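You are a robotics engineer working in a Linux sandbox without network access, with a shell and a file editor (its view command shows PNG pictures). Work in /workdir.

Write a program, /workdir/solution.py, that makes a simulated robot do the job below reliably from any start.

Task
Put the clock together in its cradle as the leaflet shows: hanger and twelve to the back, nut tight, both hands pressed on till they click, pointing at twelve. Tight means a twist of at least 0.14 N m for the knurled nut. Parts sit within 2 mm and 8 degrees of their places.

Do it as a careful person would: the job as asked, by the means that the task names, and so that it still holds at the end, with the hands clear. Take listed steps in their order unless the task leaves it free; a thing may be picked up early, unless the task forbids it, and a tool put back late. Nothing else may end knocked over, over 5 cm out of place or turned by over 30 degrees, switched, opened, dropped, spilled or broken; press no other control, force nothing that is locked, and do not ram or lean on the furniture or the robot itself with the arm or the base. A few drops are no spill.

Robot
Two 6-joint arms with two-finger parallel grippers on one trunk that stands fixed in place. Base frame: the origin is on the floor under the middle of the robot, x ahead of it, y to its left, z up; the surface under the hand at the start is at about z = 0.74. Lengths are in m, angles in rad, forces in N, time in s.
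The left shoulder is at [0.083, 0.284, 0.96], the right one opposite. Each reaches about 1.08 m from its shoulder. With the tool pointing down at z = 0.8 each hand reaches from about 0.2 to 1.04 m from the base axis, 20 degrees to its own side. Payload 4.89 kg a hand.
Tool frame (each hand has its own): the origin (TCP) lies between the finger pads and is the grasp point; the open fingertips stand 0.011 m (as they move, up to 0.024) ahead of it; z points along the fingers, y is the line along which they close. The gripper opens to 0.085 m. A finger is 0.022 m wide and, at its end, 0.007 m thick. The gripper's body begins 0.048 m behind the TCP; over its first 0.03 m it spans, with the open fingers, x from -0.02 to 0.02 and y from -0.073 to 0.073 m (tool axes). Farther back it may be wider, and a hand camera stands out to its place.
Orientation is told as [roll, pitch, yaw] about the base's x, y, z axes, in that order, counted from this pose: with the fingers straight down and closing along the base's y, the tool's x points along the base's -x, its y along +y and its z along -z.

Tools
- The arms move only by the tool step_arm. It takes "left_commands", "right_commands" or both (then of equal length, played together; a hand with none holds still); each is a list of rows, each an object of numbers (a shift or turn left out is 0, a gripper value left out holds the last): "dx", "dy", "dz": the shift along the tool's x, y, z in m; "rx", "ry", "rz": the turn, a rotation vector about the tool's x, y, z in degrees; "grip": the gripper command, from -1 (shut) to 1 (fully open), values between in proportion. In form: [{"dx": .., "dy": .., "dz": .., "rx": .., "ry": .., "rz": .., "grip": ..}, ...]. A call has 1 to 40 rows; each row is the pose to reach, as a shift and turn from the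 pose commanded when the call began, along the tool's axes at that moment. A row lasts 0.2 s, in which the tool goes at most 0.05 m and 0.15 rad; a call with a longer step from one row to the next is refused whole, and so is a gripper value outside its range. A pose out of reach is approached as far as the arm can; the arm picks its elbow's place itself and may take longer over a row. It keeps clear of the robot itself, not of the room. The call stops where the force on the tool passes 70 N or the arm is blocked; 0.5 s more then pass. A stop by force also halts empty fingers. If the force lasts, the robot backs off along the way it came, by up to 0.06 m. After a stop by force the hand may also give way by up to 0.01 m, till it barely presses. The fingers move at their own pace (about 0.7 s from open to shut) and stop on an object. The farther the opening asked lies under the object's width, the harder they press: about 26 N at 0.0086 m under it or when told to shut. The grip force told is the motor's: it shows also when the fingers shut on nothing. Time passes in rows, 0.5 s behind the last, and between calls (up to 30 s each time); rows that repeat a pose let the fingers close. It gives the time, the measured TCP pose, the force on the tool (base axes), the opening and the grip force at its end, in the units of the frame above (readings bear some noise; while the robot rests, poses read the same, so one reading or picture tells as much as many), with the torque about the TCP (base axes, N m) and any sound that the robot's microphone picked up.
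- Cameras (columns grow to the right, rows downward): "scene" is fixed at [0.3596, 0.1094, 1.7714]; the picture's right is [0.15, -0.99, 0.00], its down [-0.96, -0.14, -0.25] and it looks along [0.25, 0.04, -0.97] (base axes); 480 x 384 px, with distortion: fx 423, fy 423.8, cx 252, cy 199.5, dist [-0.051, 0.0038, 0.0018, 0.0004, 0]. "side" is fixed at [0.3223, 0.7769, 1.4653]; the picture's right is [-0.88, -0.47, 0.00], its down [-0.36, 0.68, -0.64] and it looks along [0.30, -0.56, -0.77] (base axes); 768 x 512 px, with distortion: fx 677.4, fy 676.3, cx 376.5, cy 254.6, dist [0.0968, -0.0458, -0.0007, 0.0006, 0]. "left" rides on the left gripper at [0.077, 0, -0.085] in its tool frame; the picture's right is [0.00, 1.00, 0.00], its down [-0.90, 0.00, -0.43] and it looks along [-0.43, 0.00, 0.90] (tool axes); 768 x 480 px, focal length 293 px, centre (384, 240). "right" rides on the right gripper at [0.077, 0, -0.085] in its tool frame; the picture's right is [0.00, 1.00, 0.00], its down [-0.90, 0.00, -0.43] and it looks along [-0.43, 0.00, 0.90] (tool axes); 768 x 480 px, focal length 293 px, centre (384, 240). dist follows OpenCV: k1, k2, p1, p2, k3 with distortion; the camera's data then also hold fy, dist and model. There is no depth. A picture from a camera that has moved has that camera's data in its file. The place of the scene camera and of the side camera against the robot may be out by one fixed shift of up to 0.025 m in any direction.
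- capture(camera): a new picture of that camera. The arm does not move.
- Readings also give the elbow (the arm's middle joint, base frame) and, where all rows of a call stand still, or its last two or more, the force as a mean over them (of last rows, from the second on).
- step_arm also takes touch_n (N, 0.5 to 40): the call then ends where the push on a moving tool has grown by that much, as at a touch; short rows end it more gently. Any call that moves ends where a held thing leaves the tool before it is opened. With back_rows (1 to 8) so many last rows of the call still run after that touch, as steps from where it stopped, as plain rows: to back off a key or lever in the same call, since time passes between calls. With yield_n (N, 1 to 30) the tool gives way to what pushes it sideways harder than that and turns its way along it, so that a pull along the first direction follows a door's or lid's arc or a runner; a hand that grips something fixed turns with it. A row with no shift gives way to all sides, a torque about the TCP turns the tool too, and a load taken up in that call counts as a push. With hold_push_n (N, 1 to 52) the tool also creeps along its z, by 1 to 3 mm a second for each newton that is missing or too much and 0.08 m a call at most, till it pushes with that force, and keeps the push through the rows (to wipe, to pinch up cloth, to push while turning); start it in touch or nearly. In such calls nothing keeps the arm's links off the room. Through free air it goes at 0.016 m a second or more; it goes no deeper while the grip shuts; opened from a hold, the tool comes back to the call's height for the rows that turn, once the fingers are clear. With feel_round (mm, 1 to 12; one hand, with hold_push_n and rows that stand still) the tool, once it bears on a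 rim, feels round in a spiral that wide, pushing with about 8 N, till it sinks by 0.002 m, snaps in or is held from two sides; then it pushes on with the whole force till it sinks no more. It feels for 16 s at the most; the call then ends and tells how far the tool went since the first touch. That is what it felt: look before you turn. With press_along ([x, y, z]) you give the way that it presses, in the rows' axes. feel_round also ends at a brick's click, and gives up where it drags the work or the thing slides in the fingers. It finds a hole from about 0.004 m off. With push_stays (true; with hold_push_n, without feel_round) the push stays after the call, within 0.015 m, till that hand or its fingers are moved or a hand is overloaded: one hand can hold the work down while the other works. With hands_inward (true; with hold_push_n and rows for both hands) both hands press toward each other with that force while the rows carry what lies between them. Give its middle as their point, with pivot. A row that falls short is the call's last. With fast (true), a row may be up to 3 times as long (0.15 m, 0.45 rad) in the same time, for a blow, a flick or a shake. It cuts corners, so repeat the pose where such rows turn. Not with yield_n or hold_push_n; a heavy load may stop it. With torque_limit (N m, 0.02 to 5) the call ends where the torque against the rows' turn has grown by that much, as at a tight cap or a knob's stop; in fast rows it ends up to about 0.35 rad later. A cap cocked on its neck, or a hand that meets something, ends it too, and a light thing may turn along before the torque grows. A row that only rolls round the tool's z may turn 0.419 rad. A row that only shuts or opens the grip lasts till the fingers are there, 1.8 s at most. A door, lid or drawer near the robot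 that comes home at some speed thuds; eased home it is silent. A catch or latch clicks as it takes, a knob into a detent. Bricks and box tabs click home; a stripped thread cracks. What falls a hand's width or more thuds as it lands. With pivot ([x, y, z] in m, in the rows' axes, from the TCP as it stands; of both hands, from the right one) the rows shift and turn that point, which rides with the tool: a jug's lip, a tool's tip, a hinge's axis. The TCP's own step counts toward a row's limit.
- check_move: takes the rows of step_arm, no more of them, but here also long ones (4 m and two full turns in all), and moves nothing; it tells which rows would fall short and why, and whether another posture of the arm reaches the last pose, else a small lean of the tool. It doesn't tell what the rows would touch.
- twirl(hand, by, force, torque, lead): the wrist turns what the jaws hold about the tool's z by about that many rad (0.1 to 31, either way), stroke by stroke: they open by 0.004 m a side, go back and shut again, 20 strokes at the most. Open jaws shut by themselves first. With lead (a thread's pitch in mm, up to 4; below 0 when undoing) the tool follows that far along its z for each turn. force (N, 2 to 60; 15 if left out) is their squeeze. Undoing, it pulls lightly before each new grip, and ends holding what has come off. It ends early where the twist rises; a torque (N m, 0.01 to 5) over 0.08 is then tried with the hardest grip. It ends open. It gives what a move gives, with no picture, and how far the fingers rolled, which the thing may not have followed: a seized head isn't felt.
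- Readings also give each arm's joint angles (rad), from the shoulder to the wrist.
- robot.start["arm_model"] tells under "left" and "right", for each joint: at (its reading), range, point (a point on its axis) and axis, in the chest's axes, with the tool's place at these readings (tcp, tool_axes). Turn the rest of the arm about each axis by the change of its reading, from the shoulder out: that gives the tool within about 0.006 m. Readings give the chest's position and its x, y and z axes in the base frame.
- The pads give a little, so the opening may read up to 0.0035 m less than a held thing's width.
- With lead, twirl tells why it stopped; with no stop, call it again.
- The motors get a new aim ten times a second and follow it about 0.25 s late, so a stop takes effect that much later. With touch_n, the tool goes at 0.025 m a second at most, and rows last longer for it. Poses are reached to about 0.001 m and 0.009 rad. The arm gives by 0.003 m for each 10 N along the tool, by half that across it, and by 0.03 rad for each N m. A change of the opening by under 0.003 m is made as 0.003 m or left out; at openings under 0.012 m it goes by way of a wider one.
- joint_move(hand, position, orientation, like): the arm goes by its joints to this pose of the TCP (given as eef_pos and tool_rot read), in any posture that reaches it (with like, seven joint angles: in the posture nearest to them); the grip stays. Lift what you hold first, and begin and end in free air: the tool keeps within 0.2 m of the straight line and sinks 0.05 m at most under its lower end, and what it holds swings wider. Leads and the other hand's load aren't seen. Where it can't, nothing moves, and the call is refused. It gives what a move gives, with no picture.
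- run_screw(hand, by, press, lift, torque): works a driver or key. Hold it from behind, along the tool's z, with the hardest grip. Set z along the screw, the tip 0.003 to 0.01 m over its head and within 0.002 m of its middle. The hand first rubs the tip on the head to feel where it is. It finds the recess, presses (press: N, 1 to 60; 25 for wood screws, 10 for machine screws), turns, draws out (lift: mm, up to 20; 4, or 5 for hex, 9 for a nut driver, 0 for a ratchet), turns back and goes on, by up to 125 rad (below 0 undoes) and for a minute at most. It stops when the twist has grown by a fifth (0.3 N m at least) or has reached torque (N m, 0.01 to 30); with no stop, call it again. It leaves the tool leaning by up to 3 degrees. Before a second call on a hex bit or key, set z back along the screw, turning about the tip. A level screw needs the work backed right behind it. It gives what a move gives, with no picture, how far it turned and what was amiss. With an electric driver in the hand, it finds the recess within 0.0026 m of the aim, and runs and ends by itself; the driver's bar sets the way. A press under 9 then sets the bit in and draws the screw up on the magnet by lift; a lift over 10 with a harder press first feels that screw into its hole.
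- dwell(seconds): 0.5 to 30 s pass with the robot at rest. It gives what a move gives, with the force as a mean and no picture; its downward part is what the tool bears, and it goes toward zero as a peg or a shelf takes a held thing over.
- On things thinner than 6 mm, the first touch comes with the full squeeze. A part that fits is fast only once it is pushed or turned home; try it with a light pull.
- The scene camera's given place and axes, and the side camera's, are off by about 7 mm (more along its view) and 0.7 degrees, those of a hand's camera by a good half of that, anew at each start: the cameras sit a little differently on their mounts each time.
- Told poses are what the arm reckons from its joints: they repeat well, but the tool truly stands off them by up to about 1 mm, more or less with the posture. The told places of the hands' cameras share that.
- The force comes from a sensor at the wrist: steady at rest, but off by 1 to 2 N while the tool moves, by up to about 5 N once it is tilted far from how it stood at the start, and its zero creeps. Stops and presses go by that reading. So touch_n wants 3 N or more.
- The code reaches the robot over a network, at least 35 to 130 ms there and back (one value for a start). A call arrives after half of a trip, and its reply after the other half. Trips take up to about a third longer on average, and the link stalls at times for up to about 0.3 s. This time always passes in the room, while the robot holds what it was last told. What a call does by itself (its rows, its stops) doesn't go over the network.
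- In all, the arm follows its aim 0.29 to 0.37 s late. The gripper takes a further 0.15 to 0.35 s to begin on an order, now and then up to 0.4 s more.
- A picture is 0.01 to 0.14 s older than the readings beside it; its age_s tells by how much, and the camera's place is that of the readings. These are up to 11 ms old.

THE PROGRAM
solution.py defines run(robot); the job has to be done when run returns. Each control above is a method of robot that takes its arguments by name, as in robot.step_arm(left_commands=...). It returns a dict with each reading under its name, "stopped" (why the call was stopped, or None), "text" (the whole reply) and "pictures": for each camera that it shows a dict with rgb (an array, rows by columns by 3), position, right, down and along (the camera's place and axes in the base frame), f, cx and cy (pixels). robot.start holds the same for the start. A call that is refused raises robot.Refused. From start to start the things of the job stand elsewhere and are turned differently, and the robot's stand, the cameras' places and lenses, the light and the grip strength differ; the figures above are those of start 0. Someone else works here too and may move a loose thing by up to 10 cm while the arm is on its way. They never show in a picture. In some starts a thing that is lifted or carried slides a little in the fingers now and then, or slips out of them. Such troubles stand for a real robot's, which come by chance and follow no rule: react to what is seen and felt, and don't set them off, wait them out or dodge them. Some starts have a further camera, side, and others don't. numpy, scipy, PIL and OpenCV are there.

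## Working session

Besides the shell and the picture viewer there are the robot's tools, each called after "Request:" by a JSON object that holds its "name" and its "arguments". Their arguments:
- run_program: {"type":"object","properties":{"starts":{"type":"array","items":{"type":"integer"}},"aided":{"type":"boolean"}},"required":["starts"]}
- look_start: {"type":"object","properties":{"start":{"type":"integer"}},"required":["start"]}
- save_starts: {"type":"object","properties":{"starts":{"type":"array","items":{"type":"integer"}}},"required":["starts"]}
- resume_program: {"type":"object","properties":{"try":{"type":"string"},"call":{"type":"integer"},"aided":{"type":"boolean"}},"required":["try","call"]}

Start 0 reads:
time: 0.0
left_eef_pos: [0.6185, 0.3794, 1.0694]
left_tool_rot: [0.0, -0.002, 0.0]
left_wrist_force: [0.0, 0.0, 0.0]
left_moment: [0.0, 0.0, 0.0]
left_width: 0.0852
left_grip_force: 0.1
left_joint angles: [-0.169, 0.136, 0.0, 1.614, 1.752, 1.571, -0.169]
left_elbow: [0.1181, 0.4228, 1.3811]
right_eef_pos: [0.5566, -0.2193, 1.0534]
right_tool_rot: [0.0, 0.0, 0.0]
right_wrist_force: [0.0, 0.0, 0.0]
right_moment: [0.0, 0.0, 0.0]
right_width: 0.0852
right_grip_force: 0.1
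right_joint angles: [0.133, 0.086, 0.0, 1.71, 1.798, 1.571, 0.133]
right_elbow: [0.095, -0.408, 1.383]
chest position: [0.0001, 0.0001, 0.9599]
chest axes: [[1.0, -0.0002, 0.0], [0.0002, 1.0, 0.0], [0.0, 0.0, 1.0]]
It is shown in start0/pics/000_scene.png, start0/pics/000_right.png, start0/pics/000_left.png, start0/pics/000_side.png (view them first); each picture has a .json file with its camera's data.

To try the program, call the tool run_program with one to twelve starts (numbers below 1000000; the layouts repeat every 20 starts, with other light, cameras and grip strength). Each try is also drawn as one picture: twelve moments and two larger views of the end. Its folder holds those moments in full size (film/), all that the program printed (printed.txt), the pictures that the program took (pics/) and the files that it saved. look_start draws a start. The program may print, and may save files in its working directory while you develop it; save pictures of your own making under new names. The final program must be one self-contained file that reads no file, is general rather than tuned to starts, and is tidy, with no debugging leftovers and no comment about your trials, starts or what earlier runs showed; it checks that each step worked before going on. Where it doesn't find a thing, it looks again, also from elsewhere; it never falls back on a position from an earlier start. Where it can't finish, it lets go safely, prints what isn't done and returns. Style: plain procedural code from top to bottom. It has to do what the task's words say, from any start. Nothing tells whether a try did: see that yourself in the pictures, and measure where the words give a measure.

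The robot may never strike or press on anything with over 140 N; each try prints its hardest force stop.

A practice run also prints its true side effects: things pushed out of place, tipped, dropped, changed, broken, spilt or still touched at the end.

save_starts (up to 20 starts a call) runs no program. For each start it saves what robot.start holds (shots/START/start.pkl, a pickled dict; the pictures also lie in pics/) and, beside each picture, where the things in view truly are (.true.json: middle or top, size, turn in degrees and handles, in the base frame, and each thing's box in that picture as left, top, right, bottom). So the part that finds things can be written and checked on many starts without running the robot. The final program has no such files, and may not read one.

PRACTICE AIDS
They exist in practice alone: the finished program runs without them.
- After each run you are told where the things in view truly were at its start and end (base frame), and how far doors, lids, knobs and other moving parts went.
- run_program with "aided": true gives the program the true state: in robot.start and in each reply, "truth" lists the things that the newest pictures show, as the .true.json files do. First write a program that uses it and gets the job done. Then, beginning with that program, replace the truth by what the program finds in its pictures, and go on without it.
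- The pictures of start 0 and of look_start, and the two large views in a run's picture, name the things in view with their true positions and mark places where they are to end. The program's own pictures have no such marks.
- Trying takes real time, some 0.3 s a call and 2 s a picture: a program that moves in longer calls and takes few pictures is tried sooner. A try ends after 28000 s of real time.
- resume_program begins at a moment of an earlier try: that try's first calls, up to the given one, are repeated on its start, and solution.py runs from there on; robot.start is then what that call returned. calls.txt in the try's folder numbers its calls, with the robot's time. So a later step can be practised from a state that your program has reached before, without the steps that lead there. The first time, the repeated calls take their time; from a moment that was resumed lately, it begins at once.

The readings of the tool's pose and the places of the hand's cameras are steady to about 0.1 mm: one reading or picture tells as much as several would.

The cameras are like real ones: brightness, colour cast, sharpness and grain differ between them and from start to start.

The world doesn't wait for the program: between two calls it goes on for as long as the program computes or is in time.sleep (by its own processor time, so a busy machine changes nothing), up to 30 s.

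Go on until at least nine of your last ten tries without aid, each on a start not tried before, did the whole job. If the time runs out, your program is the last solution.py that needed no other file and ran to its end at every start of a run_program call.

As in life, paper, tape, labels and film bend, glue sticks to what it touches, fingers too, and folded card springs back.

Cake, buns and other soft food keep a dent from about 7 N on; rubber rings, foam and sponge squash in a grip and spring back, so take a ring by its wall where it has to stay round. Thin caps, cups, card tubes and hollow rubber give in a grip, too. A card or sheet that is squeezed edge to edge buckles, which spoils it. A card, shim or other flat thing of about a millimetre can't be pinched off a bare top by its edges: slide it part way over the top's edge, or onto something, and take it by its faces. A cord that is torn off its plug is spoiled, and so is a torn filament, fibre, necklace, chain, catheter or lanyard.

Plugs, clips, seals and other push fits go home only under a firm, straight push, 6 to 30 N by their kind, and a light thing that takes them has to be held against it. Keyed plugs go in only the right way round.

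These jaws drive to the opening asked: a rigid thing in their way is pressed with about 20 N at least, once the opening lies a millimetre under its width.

```bash
cd /workdir; ls -laR . | head -50; for f in start0/pics/*.json; do echo $f; cat $f; echo; done; python3 -V; nproc; free -g
```

```text
.:
total 16
drwxr-xr-x  4 agent agent 4096 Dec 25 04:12 .
drwxr-xr-x 22 root  root  4096 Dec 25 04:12 ..
drwxr-xr-x  2 agent agent 4096 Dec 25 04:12 pics
drwxr-xr-x  3 agent agent 4096 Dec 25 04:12 start0

./pics:
total 8
drwxr-xr-x 2 agent agent 4096 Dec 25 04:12 .
drwxr-xr-x 4 agent agent 4096 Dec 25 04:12 ..

./start0:
total 12
drwxr-xr-x 3 agent agent 4096 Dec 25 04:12 .
drwxr-xr-x 4 agent agent 4096 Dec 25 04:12 ..
drwxr-xr-x 2 agent agent 4096 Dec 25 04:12 pics

./start0/pics:
total 1832
drwxr-xr-x 2 agent agent   4096 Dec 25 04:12 .
drwxr-xr-x 3 agent agent   4096 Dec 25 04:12 ..
-rw-r--r-- 1 agent agent    193 Jan  1  1970 000_left.json
-rw-r--r-- 1 agent agent 530626 Jan  1  1970 000_left.png
-rw-r--r-- 1 agent agent    198 Jan  1  1970 000_right.json
-rw-r--r-- 1 agent agent 535486 Jan  1  1970 000_right.png
-rw-r--r-- 1 agent agent    275 Jan  1  1970 000_scene.json
-rw-r--r-- 1 agent agent 307725 Jan  1  1970 000_scene.png
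-rw-r--r-- 1 agent agent    278 Jan  1  1970 000_side.json
-rw-r--r-- 1 agent agent 468643 Jan  1  1970 000_side.png
start0/pics/000_left.json
{"position": [0.541, 0.3801, 1.1528], "right": [-0.001, 1.0, -0.0003], "down": [0.9022, 0.001, 0.4314], "along": [0.4314, 0.0002, -0.9022], "f": 293.3, "cx": 384.0, "cy": 240.0, "age_s": 0.046}
start0/pics/000_right.json
{"position": [0.4805, -0.2188, 1.1389], "right": [-0.0014, 1.0, -0.0013], "down": [0.9026, 0.0018, 0.4306], "along": [0.4306, -0.0005, -0.9026], "f": 293.3, "cx": 384.0, "cy": 240.0, "age_s": 0.036}
start0/pics/000_scene.json
{"position": [0.3596, 0.1094, 1.7714], "right": [0.1494, -0.9888, 0.0], "down": [-0.9565, -0.1445, -0.2536], "along": [0.2507, 0.0379, -0.9673], "f": 423.0, "cx": 252.0, "cy": 199.5, "fy": 423.8, "dist": [-0.051, 0.0038, 0.0018, 0.0004, 0], "model": "radial", "age_s": 0.043}
start0/pics/000_side.json
{"position": [0.3223, 0.7769, 1.4653], "right": [-0.8832, -0.4689, 0.0], "down": [-0.3607, 0.6793, -0.6391], "along": [0.2997, -0.5645, -0.7691], "f": 677.4, "cx": 376.5, "cy": 254.6, "fy": 676.3, "dist": [0.0968, -0.0458, -0.0007, 0.0006, 0], "model": "radial", "age_s": 0.022}
Python 3.13.15
2
               total        used        free      shared  buff/cache   available
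Mem:               3           0           3           0           0           3
Swap:              0           0           0
```

View /workdir/start0/pics/000_scene.png

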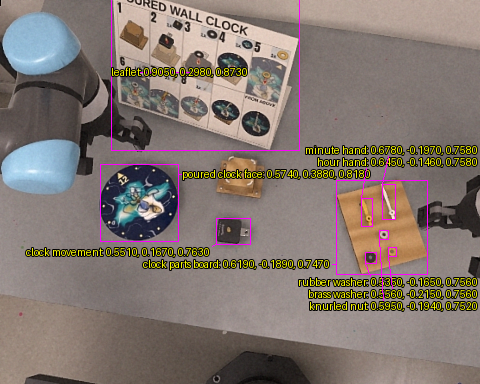

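View /workdir/start0/pics/000_right.png

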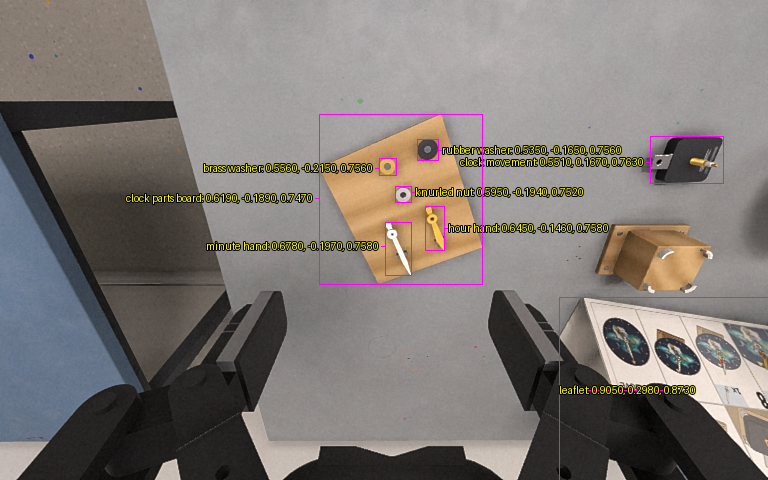

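View /workdir/start0/pics/000_left.png

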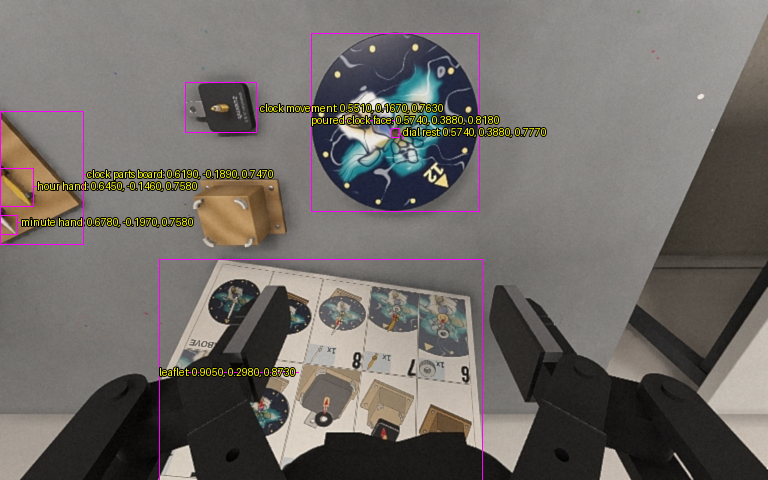

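View /workdir/start0/pics/000_side.png

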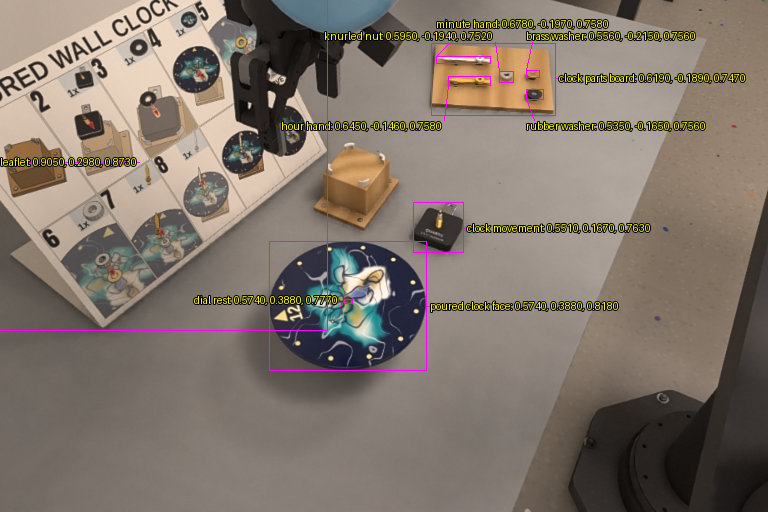

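Request:
{"name": "save_starts", "arguments": {"starts": [0,1,2,3,4,5,6,7,8,9,10,11,12,13,14,15,16,17,18,19]}}

```text
shots/0: start.pkl, pics/000_scene.true.json, pics/000_right.true.json, pics/000_left.true.json, pics/000_side.true.json
shots/1: start.pkl, pics/000_scene.true.json, pics/000_right.true.json, pics/000_left.true.json, pics/000_side.true.json
shots/2: start.pkl, pics/000_scene.true.json, pics/000_right.true.json, pics/000_left.true.json, pics/000_side.true.json
shots/3: start.pkl, pics/000_scene.true.json, pics/000_right.true.json, pics/000_left.true.json, pics/000_side.true.json
shots/4: start.pkl, pics/000_scene.true.json, pics/000_right.true.json, pics/000_left.true.json, pics/000_side.true.json
shots/5: start.pkl, pics/000_scene.true.json, pics/000_right.true.json, pics/000_left.true.json, pics/000_side.true.json
shots/6: start.pkl, pics/000_scene.true.json, pics/000_right.true.json, pics/000_left.true.json, pics/000_side.true.json
shots/7: start.pkl, pics/000_scene.true.json, pics/000_right.true.json, pics/000_left.true.json, pics/000_side.true.json
shots/8: start.pkl, pics/000_scene.true.json, pics/000_right.true.json, pics/000_left.true.json, pics/000_side.true.json
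shots/9: start.pkl, pics/000_scene.true.json, pics/000_right.true.json, pics/000_left.true.json, pics/000_side.true.json
shots/10: start.pkl, pics/000_scene.true.json, pics/000_right.true.json, pics/000_left.true.json, pics/000_side.true.json
shots/11: start.pkl, pics/000_scene.true.json, pics/000_right.true.json, pics/000_left.true.json, pics/000_side.true.json
shots/12: start.pkl, pics/000_scene.true.json, pics/000_right.true.json, pics/000_left.true.json, pics/000_side.true.json
shots/13: start.pkl, pics/000_scene.true.json, pics/000_right.true.json, pics/000_left.true.json, pics/000_side.true.json
shots/14: start.pkl, pics/000_scene.true.json, pics/000_right.true.json, pics/000_left.true.json, pics/000_side.true.json
shots/15: start.pkl, pics/000_scene.true.json, pics/000_right.true.json, pics/000_left.true.json, pics/000_side.true.json
shots/16: start.pkl, pics/000_scene.true.json, pics/000_right.true.json, pics/000_left.true.json, pics/000_side.true.json
shots/17: start.pkl, pics/000_scene.true.json, pics/000_right.true.json, pics/000_left.true.json, pics/000_side.true.json
shots/18: start.pkl, pics/000_scene.true.json, pics/000_right.true.json, pics/000_left.true.json, pics/000_side.true.json
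shots/19: start.pkl, pics/000_scene.true.json, pics/000_right.true.json, pics/000_left.true.json, pics/000_side.true.json
```

```bash
cd /workdir; ls shots/0 shots/0/pics; for c in scene right left side; do cat shots/0/pics/000_$c.true.json; echo; done; python3 -c "
import pickle
d=pickle.load(open('shots/0/start.pkl','rb'))
for k,v in d.items():
    if k=='pictures':
        for c,p in v.items(): print(c,{a:(b if a!='rgb' else b.shape) for a,b in p.items()})
    else: print(k,':',v)
"; pip list 2>/dev/null
```

```text
shots/0:
pics
start.pkl

shots/0/pics:
000_left.json
000_left.png
000_left.true.json
000_right.json
000_right.png
000_right.true.json
000_scene.json
000_scene.png
000_scene.true.json
000_side.json
000_side.png
000_side.true.json
{"time_s": 0.0, "things": [{"name": "clock movement", "centre": [0.551, 0.167, 0.763], "size": [0.056, 0.078, 0.046], "yaw": -178.0, "tilt": 0, "foot_top_z": [0.74, 0.786], "box": [216, 218, 250, 244]}, {"name": "rubber washer", "centre": [0.535, -0.165, 0.756], "size": [0.026, 0.026, 0.002], "yaw": -67.0, "tilt": 0, "foot_top_z": [0.755, 0.757], "box": [365, 252, 376, 263]}, {"name": "poured clock face", "centre": [0.574, 0.388, 0.818], "size": [0.18, 0.18, 0.006], "yaw": -44.0, "tilt": 0, "foot_top_z": [0.815, 0.821], "box": [100, 164, 178, 241]}, {"name": "brass washer", "centre": [0.556, -0.215, 0.756], "size": [0.021, 0.021, 0.002], "yaw": -67.0, "tilt": 0, "foot_top_z": [0.755, 0.757], "box": [388, 247, 396, 256]}, {"name": "knurled nut", "centre": [0.595, -0.194, 0.752], "size": [0.021, 0.021, 0.007], "yaw": -148.0, "tilt": 0, "foot_top_z": [0.748, 0.755], "box": [379, 230, 388, 239]}, {"name": "hour hand", "centre": [0.645, -0.146, 0.758], "size": [0.014, 0.071, 0.006], "yaw": -67.0, "tilt": 0, "foot_top_z": [0.755, 0.761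], "box": [361, 198, 372, 226]}, {"name": "minute hand", "centre": [0.678, -0.197, 0.758], "size": [0.014, 0.093, 0.006], "yaw": -67.0, "tilt": 0, "foot_top_z": [0.755, 0.761], "box": [382, 184, 395, 219]}, {"name": "dial rest", "centre": [0.574, 0.388, 0.777], "size": [0.07, 0.07, 0.075], "yaw": -72.0, "tilt": 0, "foot_top_z": [0.74, 0.815]}, {"name": "clock parts board", "centre": [0.619, -0.189, 0.747], "size": [0.17, 0.2, 0.015], "yaw": -67.0, "tilt": 0, "foot_top_z": [0.74, 0.755], "box": [336, 180, 427, 274]}, {"name": "leaflet", "centre": [0.905, 0.298, 0.873], "size": [0.42, 0.193, 0.265], "yaw": -100.0, "tilt": 0, "foot_top_z": [0.74, 1.005], "box": [111, -6, 299, 150]}]}
{"time_s": 0.0, "things": [{"name": "clock movement", "centre": [0.551, 0.167, 0.763], "size": [0.056, 0.078, 0.046], "yaw": -178.0, "tilt": 0, "foot_top_z": [0.74, 0.786], "box": [650, 136, 723, 183]}, {"name": "rubber washer", "centre": [0.535, -0.165, 0.756], "size": [0.026, 0.026, 0.002], "yaw": -67.0, "tilt": 0, "foot_top_z": [0.755, 0.757], "box": [417, 139, 438, 160]}, {"name": "poured clock face", "centre": [0.574, 0.388, 0.818], "size": [0.18, 0.18, 0.006], "yaw": -44.0, "tilt": 0, "foot_top_z": [0.815, 0.821]}, {"name": "brass washer", "centre": [0.556, -0.215, 0.756], "size": [0.021, 0.021, 0.002], "yaw": -67.0, "tilt": 0, "foot_top_z": [0.755, 0.757], "box": [379, 158, 396, 175]}, {"name": "knurled nut", "centre": [0.595, -0.194, 0.752], "size": [0.021, 0.021, 0.007], "yaw": -148.0, "tilt": 0, "foot_top_z": [0.748, 0.755], "box": [395, 186, 411, 202]}, {"name": "hour hand", "centre": [0.645, -0.146, 0.758], "size": [0.014, 0.071, 0.006], "yaw": -67.0, "tilt": 0, "foot_top_z": [0.755, 0.761], "box": [425, 206, 444, 250]}, {"name": "minute hand", "centre": [0.678, -0.197, 0.758], "size":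 [0.014, 0.093, 0.006], "yaw": -67.0, "tilt": 0, "foot_top_z": [0.755, 0.761], "box": [385, 222, 411, 275]}, {"name": "dial rest", "centre": [0.574, 0.388, 0.777], "size": [0.07, 0.07, 0.075], "yaw": -72.0, "tilt": 0, "foot_top_z": [0.74, 0.815]}, {"name": "clock parts board", "centre": [0.619, -0.189, 0.747], "size": [0.17, 0.2, 0.015], "yaw": -67.0, "tilt": 0, "foot_top_z": [0.74, 0.755], "box": [319, 114, 482, 284]}, {"name": "leaflet", "centre": [0.905, 0.298, 0.873], "size": [0.42, 0.193, 0.265], "yaw": -100.0, "tilt": 0, "foot_top_z": [0.74, 1.005], "box": [559, 297, 768, 480]}]}
{"time_s": 0.0, "things": [{"name": "clock movement", "centre": [0.551, 0.167, 0.763], "size": [0.056, 0.078, 0.046], "yaw": -178.0, "tilt": 0, "foot_top_z": [0.74, 0.786], "box": [185, 82, 256, 132]}, {"name": "rubber washer", "centre": [0.535, -0.165, 0.756], "size": [0.026, 0.026, 0.002], "yaw": -67.0, "tilt": 0, "foot_top_z": [0.755, 0.757]}, {"name": "poured clock face", "centre": [0.574, 0.388, 0.818], "size": [0.18, 0.18, 0.006], "yaw": -44.0, "tilt": 0, "foot_top_z": [0.815, 0.821], "box": [311, 33, 479, 211]}, {"name": "brass washer", "centre": [0.556, -0.215, 0.756], "size": [0.021, 0.021, 0.002], "yaw": -67.0, "tilt": 0, "foot_top_z": [0.755, 0.757]}, {"name": "knurled nut", "centre": [0.595, -0.194, 0.752], "size": [0.021, 0.021, 0.007], "yaw": -148.0, "tilt": 0, "foot_top_z": [0.748, 0.755]}, {"name": "hour hand", "centre": [0.645, -0.146, 0.758], "size": [0.014, 0.071, 0.006], "yaw": -67.0, "tilt": 0, "foot_top_z": [0.755, 0.761], "box": [0, 168, 33, 206]}, {"name": "minute hand", "centre": [0.678, -0.197, 0.758], "size": [0.014, 0.093, 0.006], "yaw": -67.0, "tilt": 0, "foot_top_z": [0.755, 0.761], "box": [0, 215, 17, 234]}, {"name": "dial rest", "centre": [0.574, 0.388, 0.777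], "size": [0.07, 0.07, 0.075], "yaw": -72.0, "tilt": 0, "foot_top_z": [0.74, 0.815], "box": [391, 128, 399, 137]}, {"name": "clock parts board", "centre": [0.619, -0.189, 0.747], "size": [0.17, 0.2, 0.015], "yaw": -67.0, "tilt": 0, "foot_top_z": [0.74, 0.755], "box": [0, 111, 83, 244]}, {"name": "leaflet", "centre": [0.905, 0.298, 0.873], "size": [0.42, 0.193, 0.265], "yaw": -100.0, "tilt": 0, "foot_top_z": [0.74, 1.005], "box": [159, 259, 482, 480]}]}
{"time_s": 0.0, "things": [{"name": "clock movement", "centre": [0.551, 0.167, 0.763], "size": [0.056, 0.078, 0.046], "yaw": -178.0, "tilt": 0, "foot_top_z": [0.74, 0.786], "box": [413, 202, 463, 252]}, {"name": "rubber washer", "centre": [0.535, -0.165, 0.756], "size": [0.026, 0.026, 0.002], "yaw": -67.0, "tilt": 0, "foot_top_z": [0.755, 0.757], "box": [526, 89, 543, 99]}, {"name": "poured clock face", "centre": [0.574, 0.388, 0.818], "size": [0.18, 0.18, 0.006], "yaw": -44.0, "tilt": 0, "foot_top_z": [0.815, 0.821], "box": [269, 241, 426, 370]}, {"name": "brass washer", "centre": [0.556, -0.215, 0.756], "size": [0.021, 0.021, 0.002], "yaw": -67.0, "tilt": 0, "foot_top_z": [0.755, 0.757], "box": [526, 70, 539, 77]}, {"name": "knurled nut", "centre": [0.595, -0.194, 0.752], "size": [0.021, 0.021, 0.007], "yaw": -148.0, "tilt": 0, "foot_top_z": [0.748, 0.755], "box": [499, 71, 513, 82]}, {"name": "hour hand", "centre": [0.645, -0.146, 0.758], "size": [0.014, 0.071, 0.006], "yaw": -67.0, "tilt": 0, "foot_top_z": [0.755, 0.761], "box": [448, 76, 490, 85]}, {"name": "minute hand", "centre": [0.678, -0.197, 0.758], "size": [0.014, 0.093, 0.006], "yaw": -67.0, "tilt": 0, "foot_top_z": [0.755, 0.761], "box": [436, 56, 490, 63]}, {"name": "dial rest", "centre": [0.574, 0.388, 0.777], "size": [0.07, 0.07, 0.075], "yaw": -72.0, "tilt":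 0, "foot_top_z": [0.74, 0.815], "box": [344, 299, 352, 303]}, {"name": "clock parts board", "centre": [0.619, -0.189, 0.747], "size": [0.17, 0.2, 0.015], "yaw": -67.0, "tilt": 0, "foot_top_z": [0.74, 0.755], "box": [431, 43, 555, 115]}, {"name": "leaflet", "centre": [0.905, 0.298, 0.873], "size": [0.42, 0.193, 0.265], "yaw": -100.0, "tilt": 0, "foot_top_z": [0.74, 1.005], "box": [-21, -11, 327, 330]}]}
stopped : None
text : time: 0.0
left_eef_pos: [0.6185, 0.3794, 1.0694]
left_tool_rot: [0.0, -0.002, 0.0]
left_wrist_force: [0.0, 0.0, 0.0]
left_moment: [0.0, 0.0, 0.0]
left_width: 0.0852
left_grip_force: 0.1
left_joint angles: [-0.169, 0.136, 0.0, 1.614, 1.752, 1.571, -0.169]
left_elbow: [0.1181, 0.4228, 1.3811]
right_eef_pos: [0.5566, -0.2193, 1.0534]
right_tool_rot: [0.0, 0.0, 0.0]
right_wrist_force: [0.0, 0.0, 0.0]
right_moment: [0.0, 0.0, 0.0]
right_width: 0.0852
right_grip_force: 0.1
right_joint angles: [0.133, 0.086, 0.0, 1.71, 1.798, 1.571, 0.133]
right_elbow: [0.095, -0.408, 1.383]
chest position: [0.0001, 0.0001, 0.9599]
chest axes: [[1.0, -0.0002, 0.0], [0.0002, 1.0, 0.0], [0.0, 0.0, 1.0]]
time : 0.0
left_eef_pos : [0.6185, 0.3794, 1.0694]
left_tool_rot : [0.0, -0.002, 0.0]
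left_wrist_force : [0.0, 0.0, 0.0]
left_moment : [0.0, 0.0, 0.0]
left_width : 0.0852
left_grip_force : 0.1
left_joint angles : [-0.169, 0.136, 0.0, 1.614, 1.752, 1.571, -0.169]
left_elbow : [0.1181, 0.4228, 1.3811]
right_eef_pos : [0.5566, -0.2193, 1.0534]
right_tool_rot : [0.0, 0.0, 0.0]
right_wrist_force : [0.0, 0.0, 0.0]
right_moment : [0.0, 0.0, 0.0]
right_width : 0.0852
right_grip_force : 0.1
right_joint angles : [0.133, 0.086, 0.0, 1.71, 1.798, 1.571, 0.133]
right_elbow : [0.095, -0.408, 1.383]
chest position : [0.0001, 0.0001, 0.9599]
chest axes : [[1.0, -0.0002, 0.0], [0.0002, 1.0, 0.0], [0.0, 0.0, 1.0]]
scene {'position': array([0.3596, 0.1094, 1.7714]), 'right': array([ 0.1494, -0.9888,  0.    ]), 'down': array([-0.9565, -0.1445, -0.2536]), 'along': array([ 0.2507,  0.0379, -0.9673]), 'f': 423.0, 'cx': 252.0, 'cy': 199.5, 'fy': 423.8, 'dist': array([-0.051 ,  0.0038,  0.0018,  0.0004,  0.    ]), 'model': 'radial', 'age_s': 0.043, 'rgb': (384, 480, 3)}
right {'position': array([ 0.4805, -0.2188,  1.1389]), 'right': array([-0.0014,  1.    , -0.0013]), 'down': array([0.9026, 0.0018, 0.4306]), 'along': array([ 4.306e-01, -5.000e-04, -9.026e-01]), 'f': 293.3, 'cx': 384.0, 'cy': 240.0, 'age_s': 0.036, 'rgb': (480, 768, 3)}
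left {'position': array([0.541 , 0.3801, 1.1528]), 'right': array([-1.e-03,  1.e+00, -3.e-04]), 'down': array([0.9022, 0.001 , 0.4314]), 'along': array([ 4.314e-01,  2.000e-04, -9.022e-01]), 'f': 293.3, 'cx': 384.0, 'cy': 240.0, 'age_s': 0.046, 'rgb': (480, 768, 3)}
side {'position': array([0.3223, 0.7769, 1.4653]), 'right': array([-0.8832, -0.4689,  0.    ]), 'down': array([-0.3607,  0.6793, -0.6391]), 'along': array([ 0.2997, -0.5645, -0.7691]), 'f': 677.4, 'cx': 376.5, 'cy': 254.6, 'fy': 676.3, 'dist': array([ 0.0968, -0.0458, -0.0007,  0.0006,  0.    ]), 'model': 'radial', 'age_s': 0.022, 'rgb': (512, 768, 3)}
arm_model : {'left': {'at': [-0.1693, 0.13579, 0.0, 1.61478, 1.75196, 1.57097, -0.16982], 'range': [[-2.96706, 2.96706], [-1.65806, 1.95477], [0.0, 0.0], [0.03491, 2.86234], [-1.15192, 4.76475], [-2.96706, 2.96706], [-3.05433, 3.05433]], 'point': [[0.06, 0.42, 0.0], [0.0833, 0.284, 0.0], [0.0833, 0.284, 0.0], [0.1179, 0.4228, 0.4211], [0.4981, 0.4878, 0.351], [0.5195, 0.3626, 0.351], [0.6182, 0.3795, 0.2511]], 'axis': [[0.0, 0.0, -1.0], [-0.1685, 0.9857, 0.0], [0.0, 0.0, 0.0], [-0.1685, 0.9857, 0.0], [0.1685, -0.9857, 0.0], [0.9857, 0.1685, 0.0014], [-0.0014, -0.0004, 1.0]], 'slides': [False, False, False, False, False, False, False], 'tcp': [0.6184, 0.3795, 0.1091], 'tool_axes': [[-1.0, 0.0005, -0.0014], [0.0005, 1.0, 0.0004], [0.0014, 0.0004, -1.0]]}, 'right': {'at': [0.13195, 0.08639, 0.0, 1.71112, 1.79751, 1.5708, 0.1323], 'range': [[-2.96706, 2.96706], [-1.65806, 1.95477], [0.0, 0.0], [0.03491, 2.86234], [-1.15192, 4.76475], [-2.96706, 2.96706], [-3.05433, 3.05433]], 'point': [[0.06, -0.42, 0.0], [0.0418, -0.2832, 0.0], [0.0418, -0.2832, 0.0], [0.0954, -0.4082, 0.4234], [0.4741, -0.358, 0.3353], [0.4574, -0.2321, 0.3353], [0.5565, -0.2189, 0.2353]], 'axis':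 [[0.0, 0.0, 1.0], [-0.1316, 0.9913, 0.0], [0.0, 0.0, 0.0], [-0.1316, 0.9913, 0.0], [0.1316, -0.9913, 0.0], [-0.9913, -0.1316, -0.0001], [0.0001, 0.0, -1.0]], 'slides': [False, False, False, False, False, False, False], 'tcp': [0.5565, -0.2189, 0.0933], 'tool_axes': [[-1.0, 0.0003, -0.0001], [0.0003, 1.0, 0.0], [0.0001, 0.0, -1.0]]}}
```

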